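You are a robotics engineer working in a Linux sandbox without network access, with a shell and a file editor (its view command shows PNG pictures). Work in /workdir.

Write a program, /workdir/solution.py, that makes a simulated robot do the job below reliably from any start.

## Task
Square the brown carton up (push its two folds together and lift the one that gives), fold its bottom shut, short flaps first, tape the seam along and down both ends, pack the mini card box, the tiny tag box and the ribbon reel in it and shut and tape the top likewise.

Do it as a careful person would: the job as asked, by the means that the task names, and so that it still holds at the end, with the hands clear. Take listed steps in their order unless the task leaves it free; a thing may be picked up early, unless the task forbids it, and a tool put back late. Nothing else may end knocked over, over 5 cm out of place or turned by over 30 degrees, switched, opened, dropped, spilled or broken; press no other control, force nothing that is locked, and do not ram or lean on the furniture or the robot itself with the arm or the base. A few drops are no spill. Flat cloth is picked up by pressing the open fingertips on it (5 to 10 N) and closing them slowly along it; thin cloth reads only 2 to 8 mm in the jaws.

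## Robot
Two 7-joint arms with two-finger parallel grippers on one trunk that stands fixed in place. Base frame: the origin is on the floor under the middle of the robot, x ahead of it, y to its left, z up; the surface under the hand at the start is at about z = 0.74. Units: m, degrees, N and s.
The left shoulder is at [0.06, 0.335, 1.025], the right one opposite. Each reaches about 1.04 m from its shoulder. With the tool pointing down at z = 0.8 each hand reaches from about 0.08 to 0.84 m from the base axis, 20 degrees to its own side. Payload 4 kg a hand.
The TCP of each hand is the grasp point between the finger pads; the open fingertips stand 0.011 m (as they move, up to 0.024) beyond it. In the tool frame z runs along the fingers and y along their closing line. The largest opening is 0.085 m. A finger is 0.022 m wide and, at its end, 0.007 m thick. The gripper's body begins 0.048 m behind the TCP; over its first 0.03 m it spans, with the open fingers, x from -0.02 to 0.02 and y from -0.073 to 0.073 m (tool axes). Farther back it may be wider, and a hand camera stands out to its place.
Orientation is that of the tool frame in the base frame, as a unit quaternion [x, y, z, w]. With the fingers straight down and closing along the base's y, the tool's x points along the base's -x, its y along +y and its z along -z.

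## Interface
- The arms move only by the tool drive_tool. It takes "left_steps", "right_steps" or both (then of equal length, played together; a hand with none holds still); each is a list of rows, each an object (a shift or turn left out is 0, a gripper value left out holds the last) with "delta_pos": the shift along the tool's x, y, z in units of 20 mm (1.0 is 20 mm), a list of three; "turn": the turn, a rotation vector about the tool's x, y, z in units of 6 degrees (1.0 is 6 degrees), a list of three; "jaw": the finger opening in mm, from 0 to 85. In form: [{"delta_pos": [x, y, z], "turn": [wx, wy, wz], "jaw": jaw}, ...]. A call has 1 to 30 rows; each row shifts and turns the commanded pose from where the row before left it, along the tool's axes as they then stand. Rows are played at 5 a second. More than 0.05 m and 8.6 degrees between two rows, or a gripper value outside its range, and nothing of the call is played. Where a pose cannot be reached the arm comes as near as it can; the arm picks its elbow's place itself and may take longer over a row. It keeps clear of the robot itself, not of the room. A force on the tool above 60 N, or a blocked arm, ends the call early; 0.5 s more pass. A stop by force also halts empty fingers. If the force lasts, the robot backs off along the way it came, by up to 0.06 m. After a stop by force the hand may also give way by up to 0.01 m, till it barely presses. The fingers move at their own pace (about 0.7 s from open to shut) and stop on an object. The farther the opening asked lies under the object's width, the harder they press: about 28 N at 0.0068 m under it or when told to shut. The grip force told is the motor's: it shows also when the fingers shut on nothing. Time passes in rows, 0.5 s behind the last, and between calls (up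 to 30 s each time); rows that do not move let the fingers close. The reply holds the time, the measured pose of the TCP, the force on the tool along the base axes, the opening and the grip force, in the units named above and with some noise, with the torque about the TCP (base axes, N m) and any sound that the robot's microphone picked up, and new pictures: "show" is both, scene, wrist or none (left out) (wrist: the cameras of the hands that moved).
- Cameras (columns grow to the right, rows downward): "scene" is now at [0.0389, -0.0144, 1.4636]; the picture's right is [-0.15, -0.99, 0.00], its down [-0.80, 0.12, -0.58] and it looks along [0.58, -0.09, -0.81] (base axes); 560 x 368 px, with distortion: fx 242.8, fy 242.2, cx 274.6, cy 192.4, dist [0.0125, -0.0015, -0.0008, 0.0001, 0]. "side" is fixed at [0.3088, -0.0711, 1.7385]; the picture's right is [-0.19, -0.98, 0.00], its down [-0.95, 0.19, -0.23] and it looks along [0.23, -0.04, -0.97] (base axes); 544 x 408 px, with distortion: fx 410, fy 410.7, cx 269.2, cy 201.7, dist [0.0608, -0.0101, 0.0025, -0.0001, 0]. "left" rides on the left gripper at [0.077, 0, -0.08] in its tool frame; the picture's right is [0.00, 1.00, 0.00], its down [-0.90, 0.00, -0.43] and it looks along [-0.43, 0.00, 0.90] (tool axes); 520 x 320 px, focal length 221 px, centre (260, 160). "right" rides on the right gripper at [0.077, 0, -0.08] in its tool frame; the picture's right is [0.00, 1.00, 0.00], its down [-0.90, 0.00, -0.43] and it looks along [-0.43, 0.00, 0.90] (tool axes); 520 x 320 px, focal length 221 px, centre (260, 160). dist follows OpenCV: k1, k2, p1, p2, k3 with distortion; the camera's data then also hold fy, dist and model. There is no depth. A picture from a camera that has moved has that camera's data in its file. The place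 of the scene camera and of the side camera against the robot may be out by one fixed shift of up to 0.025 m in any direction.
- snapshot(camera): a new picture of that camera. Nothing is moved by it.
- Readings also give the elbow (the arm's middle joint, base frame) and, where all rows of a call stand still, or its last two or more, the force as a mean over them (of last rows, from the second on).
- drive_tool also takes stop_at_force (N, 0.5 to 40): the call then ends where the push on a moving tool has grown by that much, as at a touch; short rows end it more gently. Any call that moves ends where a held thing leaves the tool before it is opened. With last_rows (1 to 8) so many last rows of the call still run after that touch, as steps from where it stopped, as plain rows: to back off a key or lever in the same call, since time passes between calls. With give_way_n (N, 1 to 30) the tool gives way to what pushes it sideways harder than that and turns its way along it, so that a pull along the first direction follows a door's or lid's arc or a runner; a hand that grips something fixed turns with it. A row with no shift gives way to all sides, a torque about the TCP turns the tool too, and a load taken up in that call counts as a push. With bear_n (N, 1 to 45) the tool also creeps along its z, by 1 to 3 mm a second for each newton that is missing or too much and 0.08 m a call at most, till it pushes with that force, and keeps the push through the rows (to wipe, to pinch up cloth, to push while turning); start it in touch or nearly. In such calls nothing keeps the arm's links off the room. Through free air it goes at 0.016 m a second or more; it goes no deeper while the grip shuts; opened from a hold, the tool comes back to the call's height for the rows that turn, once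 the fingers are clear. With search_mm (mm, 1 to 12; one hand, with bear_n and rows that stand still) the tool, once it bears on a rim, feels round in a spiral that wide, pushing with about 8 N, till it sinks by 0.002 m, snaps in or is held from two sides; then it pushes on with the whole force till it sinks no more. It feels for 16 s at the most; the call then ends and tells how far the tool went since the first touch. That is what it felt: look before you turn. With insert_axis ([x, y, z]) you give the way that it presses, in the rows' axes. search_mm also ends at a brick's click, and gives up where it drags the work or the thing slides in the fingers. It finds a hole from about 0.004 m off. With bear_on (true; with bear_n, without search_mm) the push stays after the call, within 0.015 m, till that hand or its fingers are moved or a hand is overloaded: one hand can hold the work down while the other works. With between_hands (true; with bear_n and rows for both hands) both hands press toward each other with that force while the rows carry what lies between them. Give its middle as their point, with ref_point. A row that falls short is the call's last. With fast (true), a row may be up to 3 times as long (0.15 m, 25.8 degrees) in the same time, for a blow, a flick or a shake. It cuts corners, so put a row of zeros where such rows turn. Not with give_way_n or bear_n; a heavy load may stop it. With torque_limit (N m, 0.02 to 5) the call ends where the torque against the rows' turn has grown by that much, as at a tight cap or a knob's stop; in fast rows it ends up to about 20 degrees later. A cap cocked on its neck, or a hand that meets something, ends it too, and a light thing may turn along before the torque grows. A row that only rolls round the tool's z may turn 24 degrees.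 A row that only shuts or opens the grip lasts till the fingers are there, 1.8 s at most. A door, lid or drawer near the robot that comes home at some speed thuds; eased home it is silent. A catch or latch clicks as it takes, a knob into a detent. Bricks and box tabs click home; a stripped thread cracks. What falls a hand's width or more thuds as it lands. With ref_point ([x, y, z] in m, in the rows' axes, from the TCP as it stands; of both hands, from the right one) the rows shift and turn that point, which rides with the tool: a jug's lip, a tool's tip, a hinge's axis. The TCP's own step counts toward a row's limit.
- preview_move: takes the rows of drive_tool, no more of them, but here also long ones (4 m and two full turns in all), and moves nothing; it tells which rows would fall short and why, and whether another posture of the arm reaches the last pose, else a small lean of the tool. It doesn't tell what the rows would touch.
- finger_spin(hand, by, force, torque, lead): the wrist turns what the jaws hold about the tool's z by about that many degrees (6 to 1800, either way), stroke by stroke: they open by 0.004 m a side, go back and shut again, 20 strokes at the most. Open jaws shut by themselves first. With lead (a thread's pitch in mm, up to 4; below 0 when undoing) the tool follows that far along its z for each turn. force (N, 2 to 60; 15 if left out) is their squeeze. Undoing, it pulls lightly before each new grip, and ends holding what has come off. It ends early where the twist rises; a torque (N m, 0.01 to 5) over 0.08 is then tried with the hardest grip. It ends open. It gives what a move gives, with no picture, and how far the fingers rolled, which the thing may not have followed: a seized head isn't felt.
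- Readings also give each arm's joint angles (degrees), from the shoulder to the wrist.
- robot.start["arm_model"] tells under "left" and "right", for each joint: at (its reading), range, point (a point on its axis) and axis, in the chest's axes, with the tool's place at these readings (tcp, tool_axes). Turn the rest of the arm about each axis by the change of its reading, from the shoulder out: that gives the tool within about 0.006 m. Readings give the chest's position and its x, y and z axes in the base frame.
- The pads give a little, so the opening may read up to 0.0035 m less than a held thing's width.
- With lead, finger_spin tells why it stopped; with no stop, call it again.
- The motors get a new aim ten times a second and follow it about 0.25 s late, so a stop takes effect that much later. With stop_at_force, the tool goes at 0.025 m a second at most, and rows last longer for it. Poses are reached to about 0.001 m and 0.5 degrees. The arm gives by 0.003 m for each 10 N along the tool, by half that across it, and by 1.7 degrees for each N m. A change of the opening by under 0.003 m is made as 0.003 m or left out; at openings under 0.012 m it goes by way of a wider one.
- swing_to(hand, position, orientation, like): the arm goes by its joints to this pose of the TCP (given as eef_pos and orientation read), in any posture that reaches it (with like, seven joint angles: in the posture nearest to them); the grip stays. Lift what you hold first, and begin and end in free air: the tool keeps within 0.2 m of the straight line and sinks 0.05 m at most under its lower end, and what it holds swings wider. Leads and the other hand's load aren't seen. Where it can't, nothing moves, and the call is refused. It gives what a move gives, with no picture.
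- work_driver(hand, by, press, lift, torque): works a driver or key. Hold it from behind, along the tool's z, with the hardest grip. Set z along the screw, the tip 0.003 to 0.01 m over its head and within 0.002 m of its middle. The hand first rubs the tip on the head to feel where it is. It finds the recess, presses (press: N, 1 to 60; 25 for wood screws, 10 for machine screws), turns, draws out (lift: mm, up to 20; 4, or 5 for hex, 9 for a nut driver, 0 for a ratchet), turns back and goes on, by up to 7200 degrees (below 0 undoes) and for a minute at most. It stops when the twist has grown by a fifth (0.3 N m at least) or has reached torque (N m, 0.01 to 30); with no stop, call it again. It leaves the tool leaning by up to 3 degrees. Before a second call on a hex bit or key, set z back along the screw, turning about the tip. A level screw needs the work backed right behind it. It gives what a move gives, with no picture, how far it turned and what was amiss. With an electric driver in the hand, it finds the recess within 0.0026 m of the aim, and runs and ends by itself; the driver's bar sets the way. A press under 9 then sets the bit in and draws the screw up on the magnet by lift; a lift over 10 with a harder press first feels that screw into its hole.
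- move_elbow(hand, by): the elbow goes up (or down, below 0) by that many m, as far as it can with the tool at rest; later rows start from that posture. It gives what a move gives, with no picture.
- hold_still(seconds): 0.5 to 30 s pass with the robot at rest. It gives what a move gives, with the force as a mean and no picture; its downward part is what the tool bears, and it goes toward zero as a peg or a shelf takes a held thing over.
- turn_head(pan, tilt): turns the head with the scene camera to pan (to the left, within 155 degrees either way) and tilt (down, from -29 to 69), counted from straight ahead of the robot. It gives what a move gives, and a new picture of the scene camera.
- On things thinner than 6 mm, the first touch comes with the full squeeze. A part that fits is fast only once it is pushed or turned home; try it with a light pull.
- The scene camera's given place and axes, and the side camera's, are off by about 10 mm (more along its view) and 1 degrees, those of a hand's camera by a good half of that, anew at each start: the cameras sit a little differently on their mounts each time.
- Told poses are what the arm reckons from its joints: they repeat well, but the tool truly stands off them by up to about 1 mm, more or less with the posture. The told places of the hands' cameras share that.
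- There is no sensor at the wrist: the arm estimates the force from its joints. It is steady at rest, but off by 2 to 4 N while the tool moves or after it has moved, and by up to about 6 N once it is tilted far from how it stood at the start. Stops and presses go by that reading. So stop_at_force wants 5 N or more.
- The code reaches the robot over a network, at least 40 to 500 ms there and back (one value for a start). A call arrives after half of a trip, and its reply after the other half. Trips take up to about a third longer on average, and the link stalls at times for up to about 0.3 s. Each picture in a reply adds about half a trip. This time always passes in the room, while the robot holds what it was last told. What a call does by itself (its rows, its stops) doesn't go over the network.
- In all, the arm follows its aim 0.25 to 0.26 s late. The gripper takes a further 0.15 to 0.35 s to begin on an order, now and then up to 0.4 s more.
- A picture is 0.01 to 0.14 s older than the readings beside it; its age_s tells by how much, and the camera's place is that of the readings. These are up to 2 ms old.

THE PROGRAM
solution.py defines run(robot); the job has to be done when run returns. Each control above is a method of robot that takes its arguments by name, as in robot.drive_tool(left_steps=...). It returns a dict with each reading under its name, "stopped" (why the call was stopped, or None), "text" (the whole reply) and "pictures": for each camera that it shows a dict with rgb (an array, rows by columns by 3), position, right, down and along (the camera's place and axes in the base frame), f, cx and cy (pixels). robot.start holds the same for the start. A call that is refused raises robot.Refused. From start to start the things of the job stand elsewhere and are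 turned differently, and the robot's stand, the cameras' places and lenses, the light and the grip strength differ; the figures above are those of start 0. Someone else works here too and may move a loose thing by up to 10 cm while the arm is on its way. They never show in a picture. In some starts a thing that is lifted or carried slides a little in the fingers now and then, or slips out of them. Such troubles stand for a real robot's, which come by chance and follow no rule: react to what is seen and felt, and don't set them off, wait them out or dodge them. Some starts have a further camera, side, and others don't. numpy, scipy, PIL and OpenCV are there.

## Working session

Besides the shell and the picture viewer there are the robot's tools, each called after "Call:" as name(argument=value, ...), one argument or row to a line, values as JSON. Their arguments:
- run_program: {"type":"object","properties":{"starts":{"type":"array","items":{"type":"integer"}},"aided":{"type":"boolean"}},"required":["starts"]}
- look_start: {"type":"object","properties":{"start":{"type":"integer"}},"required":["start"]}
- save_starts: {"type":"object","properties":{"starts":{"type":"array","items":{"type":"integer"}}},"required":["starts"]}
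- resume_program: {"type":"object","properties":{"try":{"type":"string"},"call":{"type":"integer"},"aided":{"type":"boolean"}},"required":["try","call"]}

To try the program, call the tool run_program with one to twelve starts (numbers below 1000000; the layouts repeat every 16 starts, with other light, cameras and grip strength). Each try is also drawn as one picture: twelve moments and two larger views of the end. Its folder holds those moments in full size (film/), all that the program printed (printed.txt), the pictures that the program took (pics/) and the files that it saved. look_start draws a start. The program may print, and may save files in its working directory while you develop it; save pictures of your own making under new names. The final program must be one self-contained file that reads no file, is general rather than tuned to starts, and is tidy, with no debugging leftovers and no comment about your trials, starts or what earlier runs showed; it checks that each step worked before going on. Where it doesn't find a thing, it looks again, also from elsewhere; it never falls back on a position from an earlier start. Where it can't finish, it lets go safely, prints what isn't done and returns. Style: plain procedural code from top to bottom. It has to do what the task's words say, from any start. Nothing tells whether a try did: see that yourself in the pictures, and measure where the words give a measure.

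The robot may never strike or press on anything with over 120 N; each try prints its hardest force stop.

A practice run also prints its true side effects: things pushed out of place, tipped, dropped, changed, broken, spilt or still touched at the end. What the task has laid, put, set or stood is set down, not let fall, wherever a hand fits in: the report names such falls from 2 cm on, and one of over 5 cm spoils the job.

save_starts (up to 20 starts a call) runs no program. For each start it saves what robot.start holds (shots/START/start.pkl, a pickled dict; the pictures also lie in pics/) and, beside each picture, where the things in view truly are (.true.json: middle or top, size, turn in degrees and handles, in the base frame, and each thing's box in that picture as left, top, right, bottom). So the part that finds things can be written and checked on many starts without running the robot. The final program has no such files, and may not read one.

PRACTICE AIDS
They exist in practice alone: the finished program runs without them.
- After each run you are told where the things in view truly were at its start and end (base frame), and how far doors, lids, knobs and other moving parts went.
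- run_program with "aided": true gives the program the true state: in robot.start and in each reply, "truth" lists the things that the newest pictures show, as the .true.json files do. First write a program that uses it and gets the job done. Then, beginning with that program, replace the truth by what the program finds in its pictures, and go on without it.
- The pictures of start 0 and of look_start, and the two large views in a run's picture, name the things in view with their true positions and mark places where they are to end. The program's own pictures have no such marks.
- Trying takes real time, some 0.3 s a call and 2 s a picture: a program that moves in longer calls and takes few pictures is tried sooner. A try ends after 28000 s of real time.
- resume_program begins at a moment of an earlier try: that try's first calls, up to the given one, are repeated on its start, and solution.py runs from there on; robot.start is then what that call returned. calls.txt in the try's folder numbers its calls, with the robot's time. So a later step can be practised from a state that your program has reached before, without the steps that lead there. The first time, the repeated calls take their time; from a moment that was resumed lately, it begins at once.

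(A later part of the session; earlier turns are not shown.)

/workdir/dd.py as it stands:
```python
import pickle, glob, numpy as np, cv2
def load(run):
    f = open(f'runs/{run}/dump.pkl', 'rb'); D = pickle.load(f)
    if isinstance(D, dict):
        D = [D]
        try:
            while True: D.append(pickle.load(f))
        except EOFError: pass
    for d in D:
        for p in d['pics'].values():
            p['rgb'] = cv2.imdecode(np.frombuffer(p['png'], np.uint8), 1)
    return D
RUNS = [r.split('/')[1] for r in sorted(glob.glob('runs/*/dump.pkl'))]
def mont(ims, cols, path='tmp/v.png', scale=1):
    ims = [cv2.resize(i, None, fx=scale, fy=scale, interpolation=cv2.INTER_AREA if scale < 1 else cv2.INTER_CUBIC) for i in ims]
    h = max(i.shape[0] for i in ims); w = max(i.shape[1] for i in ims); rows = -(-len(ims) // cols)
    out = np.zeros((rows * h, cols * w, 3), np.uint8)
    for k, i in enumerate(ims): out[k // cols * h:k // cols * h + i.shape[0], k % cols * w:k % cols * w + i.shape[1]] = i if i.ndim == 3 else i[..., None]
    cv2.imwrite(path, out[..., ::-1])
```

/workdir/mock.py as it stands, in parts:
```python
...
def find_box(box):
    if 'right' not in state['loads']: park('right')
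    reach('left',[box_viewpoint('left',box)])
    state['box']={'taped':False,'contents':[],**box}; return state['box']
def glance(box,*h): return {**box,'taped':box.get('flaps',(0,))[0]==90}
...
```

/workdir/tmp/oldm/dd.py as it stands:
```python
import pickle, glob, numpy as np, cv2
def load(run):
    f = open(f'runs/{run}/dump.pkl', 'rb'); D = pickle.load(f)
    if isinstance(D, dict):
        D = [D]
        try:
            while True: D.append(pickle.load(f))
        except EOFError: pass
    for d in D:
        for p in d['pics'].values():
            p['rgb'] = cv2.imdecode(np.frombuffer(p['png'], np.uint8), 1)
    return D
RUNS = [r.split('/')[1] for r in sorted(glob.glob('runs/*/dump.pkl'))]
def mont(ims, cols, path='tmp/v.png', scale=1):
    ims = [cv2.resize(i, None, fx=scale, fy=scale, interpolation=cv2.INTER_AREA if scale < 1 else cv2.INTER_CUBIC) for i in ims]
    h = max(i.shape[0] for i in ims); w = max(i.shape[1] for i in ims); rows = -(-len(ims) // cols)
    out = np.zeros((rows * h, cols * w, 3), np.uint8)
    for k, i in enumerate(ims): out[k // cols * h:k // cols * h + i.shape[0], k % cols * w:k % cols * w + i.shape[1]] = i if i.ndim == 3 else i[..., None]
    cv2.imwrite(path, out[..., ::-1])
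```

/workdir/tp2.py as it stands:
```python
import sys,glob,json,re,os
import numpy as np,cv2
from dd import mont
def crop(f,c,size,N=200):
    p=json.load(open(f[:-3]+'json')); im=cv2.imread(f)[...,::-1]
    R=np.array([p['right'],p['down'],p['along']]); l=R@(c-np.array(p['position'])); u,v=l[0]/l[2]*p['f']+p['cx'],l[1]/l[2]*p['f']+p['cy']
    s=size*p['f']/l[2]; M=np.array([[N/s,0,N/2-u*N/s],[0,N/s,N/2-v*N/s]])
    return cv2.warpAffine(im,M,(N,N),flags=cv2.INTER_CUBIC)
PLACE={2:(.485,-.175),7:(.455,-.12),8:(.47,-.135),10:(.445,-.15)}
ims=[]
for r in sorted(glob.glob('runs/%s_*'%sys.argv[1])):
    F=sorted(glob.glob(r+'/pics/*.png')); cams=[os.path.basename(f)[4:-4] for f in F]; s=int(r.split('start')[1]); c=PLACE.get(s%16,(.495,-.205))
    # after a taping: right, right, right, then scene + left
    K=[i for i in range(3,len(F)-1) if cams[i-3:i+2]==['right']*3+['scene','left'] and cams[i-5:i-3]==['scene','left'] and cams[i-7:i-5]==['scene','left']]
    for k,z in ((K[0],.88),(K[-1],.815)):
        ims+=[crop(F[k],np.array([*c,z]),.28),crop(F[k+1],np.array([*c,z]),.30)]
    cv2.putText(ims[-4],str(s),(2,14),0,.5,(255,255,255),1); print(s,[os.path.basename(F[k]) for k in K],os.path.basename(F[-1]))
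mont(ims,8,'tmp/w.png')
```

```bash
cd /workdir; ./mk.sh p1_move.py p2a.py p2b.py p3_job.py; python3 unused.py; diff old/ctx17/solution.py solution.py; mkdir -p old/ctx17b; cp p1_move.py p2a.py p2b.py p3_job.py solution.py old/ctx17b/
sed "s/^    state\['box'\]={'taped':False,'contents':\[\],\*\*box}; return state\['box'\]/    state['box']={'taped':False,'contents':[],**box}\n    if box['stand']=='lying': [find_thing(n) for n in (GUN,*ITEMS)]\n    return state['box']/" mock.py > m11.py; diff mock.py m11.py; timeout 500 python3 m11.py | cut -c1-330 | grep -v "near: *$"
```

```text
unused top []
search unused {'score'}
2114 lines; long []
939c939,940
<         thing = best_of(thing_shape, [thing] * int(thing["match"] >= 0.35) + fallen, views)
---
>         thing = max([thing] * int(thing["match"] >= 0.35) + fallen,
>                     key=lambda guess: guess["match"] * support(thing_shape(guess), views))
976a978,984
> def find_things(names, views):
>     """Makes out where some things lie: in the views, or else by a closer look."""
>     for name in names:
>         if not locate_thing(name, views):
>             find_thing(name)
> 
> 
1073a1082,1083
>             if box["stand"] == "lying":  # Room for the work is still to be chosen, and the other things may have been moved.
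>                 find_things(list(state["things"]), views)
1159,1161c1169
<     for name in (GUN, *ITEMS):
<         if not locate_thing(name, scenes[-1:] + views[1::3]):
<             find_thing(name)
---
>     find_things((GUN, *ITEMS), scenes[-1:] + views[1::3])
64c64,66
<     state['box']={'taped':False,'contents':[],**box}; return state['box']
---
>     state['box']={'taped':False,'contents':[],**box}
>     if box['stand']=='lying': [find_thing(n) for n in (GUN,*ITEMS)]
>     return state['box']
0 t=1027 sq [  0.49  -0.14 -83.  ]->[  0.49  -0.14 -83.  ] B [ 0.49 -0.21] 204 room 0.148 items 0.139
     low: reach:l=1(q5) turn_over.carry:l=6(q5) turn_over.carry:l~=-23(q7)
     near: park.reach=43(cam/knuck) fold_short_flaps.reach=28(cam/upper) fold_short_flaps=25(cam/hand) lay_tape=43(cam/tip) spread_long_flaps=13(knuck/cam) | 31 swings
1 t=1017 sq [  0.58  -0.08 -87.  ]->[  0.58  -0.08 -87.  ] B [ 0.49 -0.21] 204 room 0.196 items 0.095
     low: reach:l=1(q5) turn_over.carry:l=6(q5) turn_over.carry:l~=-23(q7)
     near: park.reach=43(cam/knuck) fold_short_flaps.reach=28(cam/upper) fold_short_flaps=25(cam/hand) lay_tape=43(cam/tip) spread_long_flaps=13(knuck/cam) | 29 swings
2 t=1033 sq [   0.41   -0.13 -102.  ]->[   0.41   -0.13 -102.  ] B [ 0.48 -0.18] 208 room 0.228 items 0.098
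     low: 
     near: park.reach=41(knuck/knuck) fold_short_flaps.reach=27(cam/upper) fold_short_flaps=25(cam/hand) lay_tape=43(cam/tip) spread_long_flaps=13(knuck/cam) | 37 swings
3 t=1071 sq [   0.51   -0.21 -103.  ]->[  0.49  -0.19 -92.  ] B [ 0.49 -0.21] 204 room 0.204 items 0.071
     low: reach:l=1(q5) turn_over.carry:l=6(q5) turn_over.carry:l~=-23(q7)
     near: park.reach=43(cam/knuck) fold_short_flaps.reach=28(cam/upper) fold_short_flaps=25(cam/hand) lay_tape=43(cam/tip) spread_long_flaps=13(knuck/cam) | 36 swings
4 t=1078 sq [  0.5   -0.22 -90.  ]->[  0.5  -0.2 -90. ] B [ 0.49 -0.21] 204 room 0.244 items 0.101
     low: reach:l=1(q5) turn_over.carry:l=6(q5) turn_over.carry:l~=-23(q7)
     near: park.reach=43(cam/knuck) fold_short_flaps.reach=28(cam/upper) fold_short_flaps=25(cam/hand) lay_tape=43(cam/tip) spread_long_flaps=13(knuck/cam) | 33 swings
5 t=1060 sq [  0.55  -0.27 -96.  ]->[  0.51  -0.22 -92.  ] B [ 0.49 -0.21] 204 room 0.196 items 0.067
     low: reach:l=1(q5) turn_over.carry:l=6(q5) turn_over.carry:l~=-23(q7)
     near: park.reach=43(cam/knuck) fold_short_flaps.reach=28(cam/upper) fold_short_flaps=25(cam/hand) lay_tape=43(cam/tip) spread_long_flaps=13(knuck/cam) | 31 swings
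6 t=1065 sq [   0.5    -0.29 -106.  ]->[  0.46  -0.27 -92.  ] B [ 0.5  -0.21] 204 room 0.212 items 0.055
     low: reach:l=2(q5) lay_tape:r=7(q6) turn_over.carry:l=7(q5) turn_over.carry:l~=-23(q7)
     near: fold_short_flaps.reach=28(cam/upper) fold_short_flaps=25(cam/hand) lay_tape=43(cam/tip) spread_long_flaps=13(knuck/cam) | 33 swings
7 t=1042 sq [  0.42  -0.18 -85.  ]->[  0.42  -0.18 -85.  ] B [ 0.45 -0.12] 216 room 0.144 items 0.023
     low: reach:l=4(q5) fold_long_flap:l=7(q4) turn_over.carry.reach:r=3(q6) turn_over.carry:l~=-40(q3)
     near: park.reach=39(knuck/knuck) fold_short_flaps.reach=33(cam/upper) fold_short_flaps=25(cam/hand) lay_tape=43(cam/tip) spread_long_flaps=14(knuck/cam) | 37 swings
8 t=1059 sq [  0.42  -0.06 -97.  ]->[  0.42  -0.06 -97.  ] B [ 0.47 -0.14] 214 room 0.224 items 0.138
     low: turn_over.carry:l=4(q4)
     near: fold_short_flaps.reach=30(cam/upper) fold_short_flaps=25(cam/hand) lay_tape=43(cam/tip) spread_long_flaps=14(knuck/cam) | 46 swings
9 t=1081 sq [  0.6   -0.18 -74.  ]->[  0.56  -0.17 -82.  ] B [ 0.49 -0.21] 204 room 0.148 items 0.128
     low: reach:l=1(q5) turn_over.carry:l=6(q5) turn_over.carry:l~=-23(q7)
     near: park.reach=43(cam/knuck) fold_short_flaps.reach=28(cam/upper) fold_short_flaps=25(cam/hand) lay_tape=43(cam/tip) spread_long_flaps=13(knuck/cam) | 34 swings
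10 t=1064 sq [   0.33   -0.21 -105.  ]->[   0.39   -0.19 -102.  ] B [ 0.44 -0.16] 208 room 0.168 items 0.036
     low: turn_over.carry:l=6(q4)
     near: fold_short_flaps.reach=38(cam/upper) fold_short_flaps=25(cam/hand) lay_tape=43(cam/tip) spread_long_flaps=14(knuck/cam) | 34 swings
11 t=1076 sq [   0.49   -0.23 -100.  ]->[   0.45   -0.25 -100.  ] B [ 0.49 -0.21] 204 room 0.148 items 0.033
     low: reach:l=1(q5) turn_over.carry:l=6(q5) turn_over.carry:l~=-23(q7)
     near: park.reach=43(cam/knuck) fold_short_flaps.reach=28(cam/upper) fold_short_flaps=25(cam/hand) lay_tape=43(cam/tip) spread_long_flaps=13(knuck/cam) | 37 swings
12 t=1073 sq [  0.53  -0.11 -20.  ]->[  0.51  -0.15 -82.  ] B [ 0.49 -0.21] 204 room 0.208 items 0.128
     low: reach:l=1(q5) slide_flat.reach:l=6(q5) turn_over.carry:l=6(q5) turn_over.carry:l~=-23(q7) fold_long_flap:l~=-23(q3)
     near: park.reach=43(cam/knuck) slide_flat.reach.swing=40(fore/cam) slide_flat.reach=32(fore/cam) fold_short_flaps.reach=28(cam/upper) fold_short_flaps=25(cam/hand) lay_tape=43(cam/tip) spread_long_flaps=13(knuck/cam) | 42 swings
13 t=1027 sq [  0.5  -0.2 -98. ]->[  0.5  -0.2 -98. ] B [ 0.49 -0.21] 204 room 0.204 items 0.077
     low: reach:l=1(q5) turn_over.carry:l=6(q5) turn_over.carry:l~=-23(q7)
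     near: park.reach=43(cam/knuck) fold_short_flaps.reach=28(cam/upper) fold_short_flaps=25(cam/hand) lay_tape=43(cam/tip) spread_long_flaps=13(knuck/cam) | 33 swings
14 t=1075 sq [  0.49  -0.19 -21.  ]->[  0.49  -0.2  -92.  ] B [ 0.5  -0.21] 204 room 0.200 items 0.114
     low: reach:l=2(q5) slide_flat.reach:l=6(q5) lay_tape:r=7(q6) turn_over.carry:l=7(q5) turn_over.carry:l~=-23(q7)
     near: fold_short_flaps.reach=28(cam/upper) fold_short_flaps=25(cam/hand) lay_tape=43(cam/tip) spread_long_flaps=13(knuck/cam) | 42 swings
15 t=1070 sq [   0.48   -0.22 -112.  ]->[   0.46   -0.21 -102.  ] B [ 0.49 -0.21] 204 room 0.203 items 0.125
     low: reach:l=1(q5) turn_over.carry:l=6(q5) turn_over.carry:l~=-23(q7)
     near: park.reach=43(cam/knuck) fold_short_flaps.reach=28(cam/upper) fold_short_flaps=25(cam/hand) lay_tape=43(cam/tip) spread_long_flaps=13(knuck/cam) | 34 swings
```

```bash
cd /workdir; sed -i "s/^    for k,z in ((K\[0\]/    if not K: continue\n&/" tp2.py; python3 tp2.py 063
```

```text
496 ['235_scene.png', '517_scene.png'] 518_left.png
497 ['231_scene.png', '461_scene.png'] 462_left.png
498 ['239_scene.png', '493_scene.png'] 494_left.png
499 ['255_scene.png', '493_scene.png'] 494_left.png
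500 ['253_scene.png', '498_scene.png'] 499_left.png
501 ['257_scene.png'] 621_left.png
502 ['288_scene.png', '538_scene.png'] 539_left.png
504 ['235_scene.png', '488_scene.png'] 489_left.png
506 ['252_scene.png', '506_scene.png'] 507_left.png
507 ['254_scene.png', '491_scene.png'] 492_left.png
511 ['251_scene.png', '507_scene.png'] 508_left.png
```

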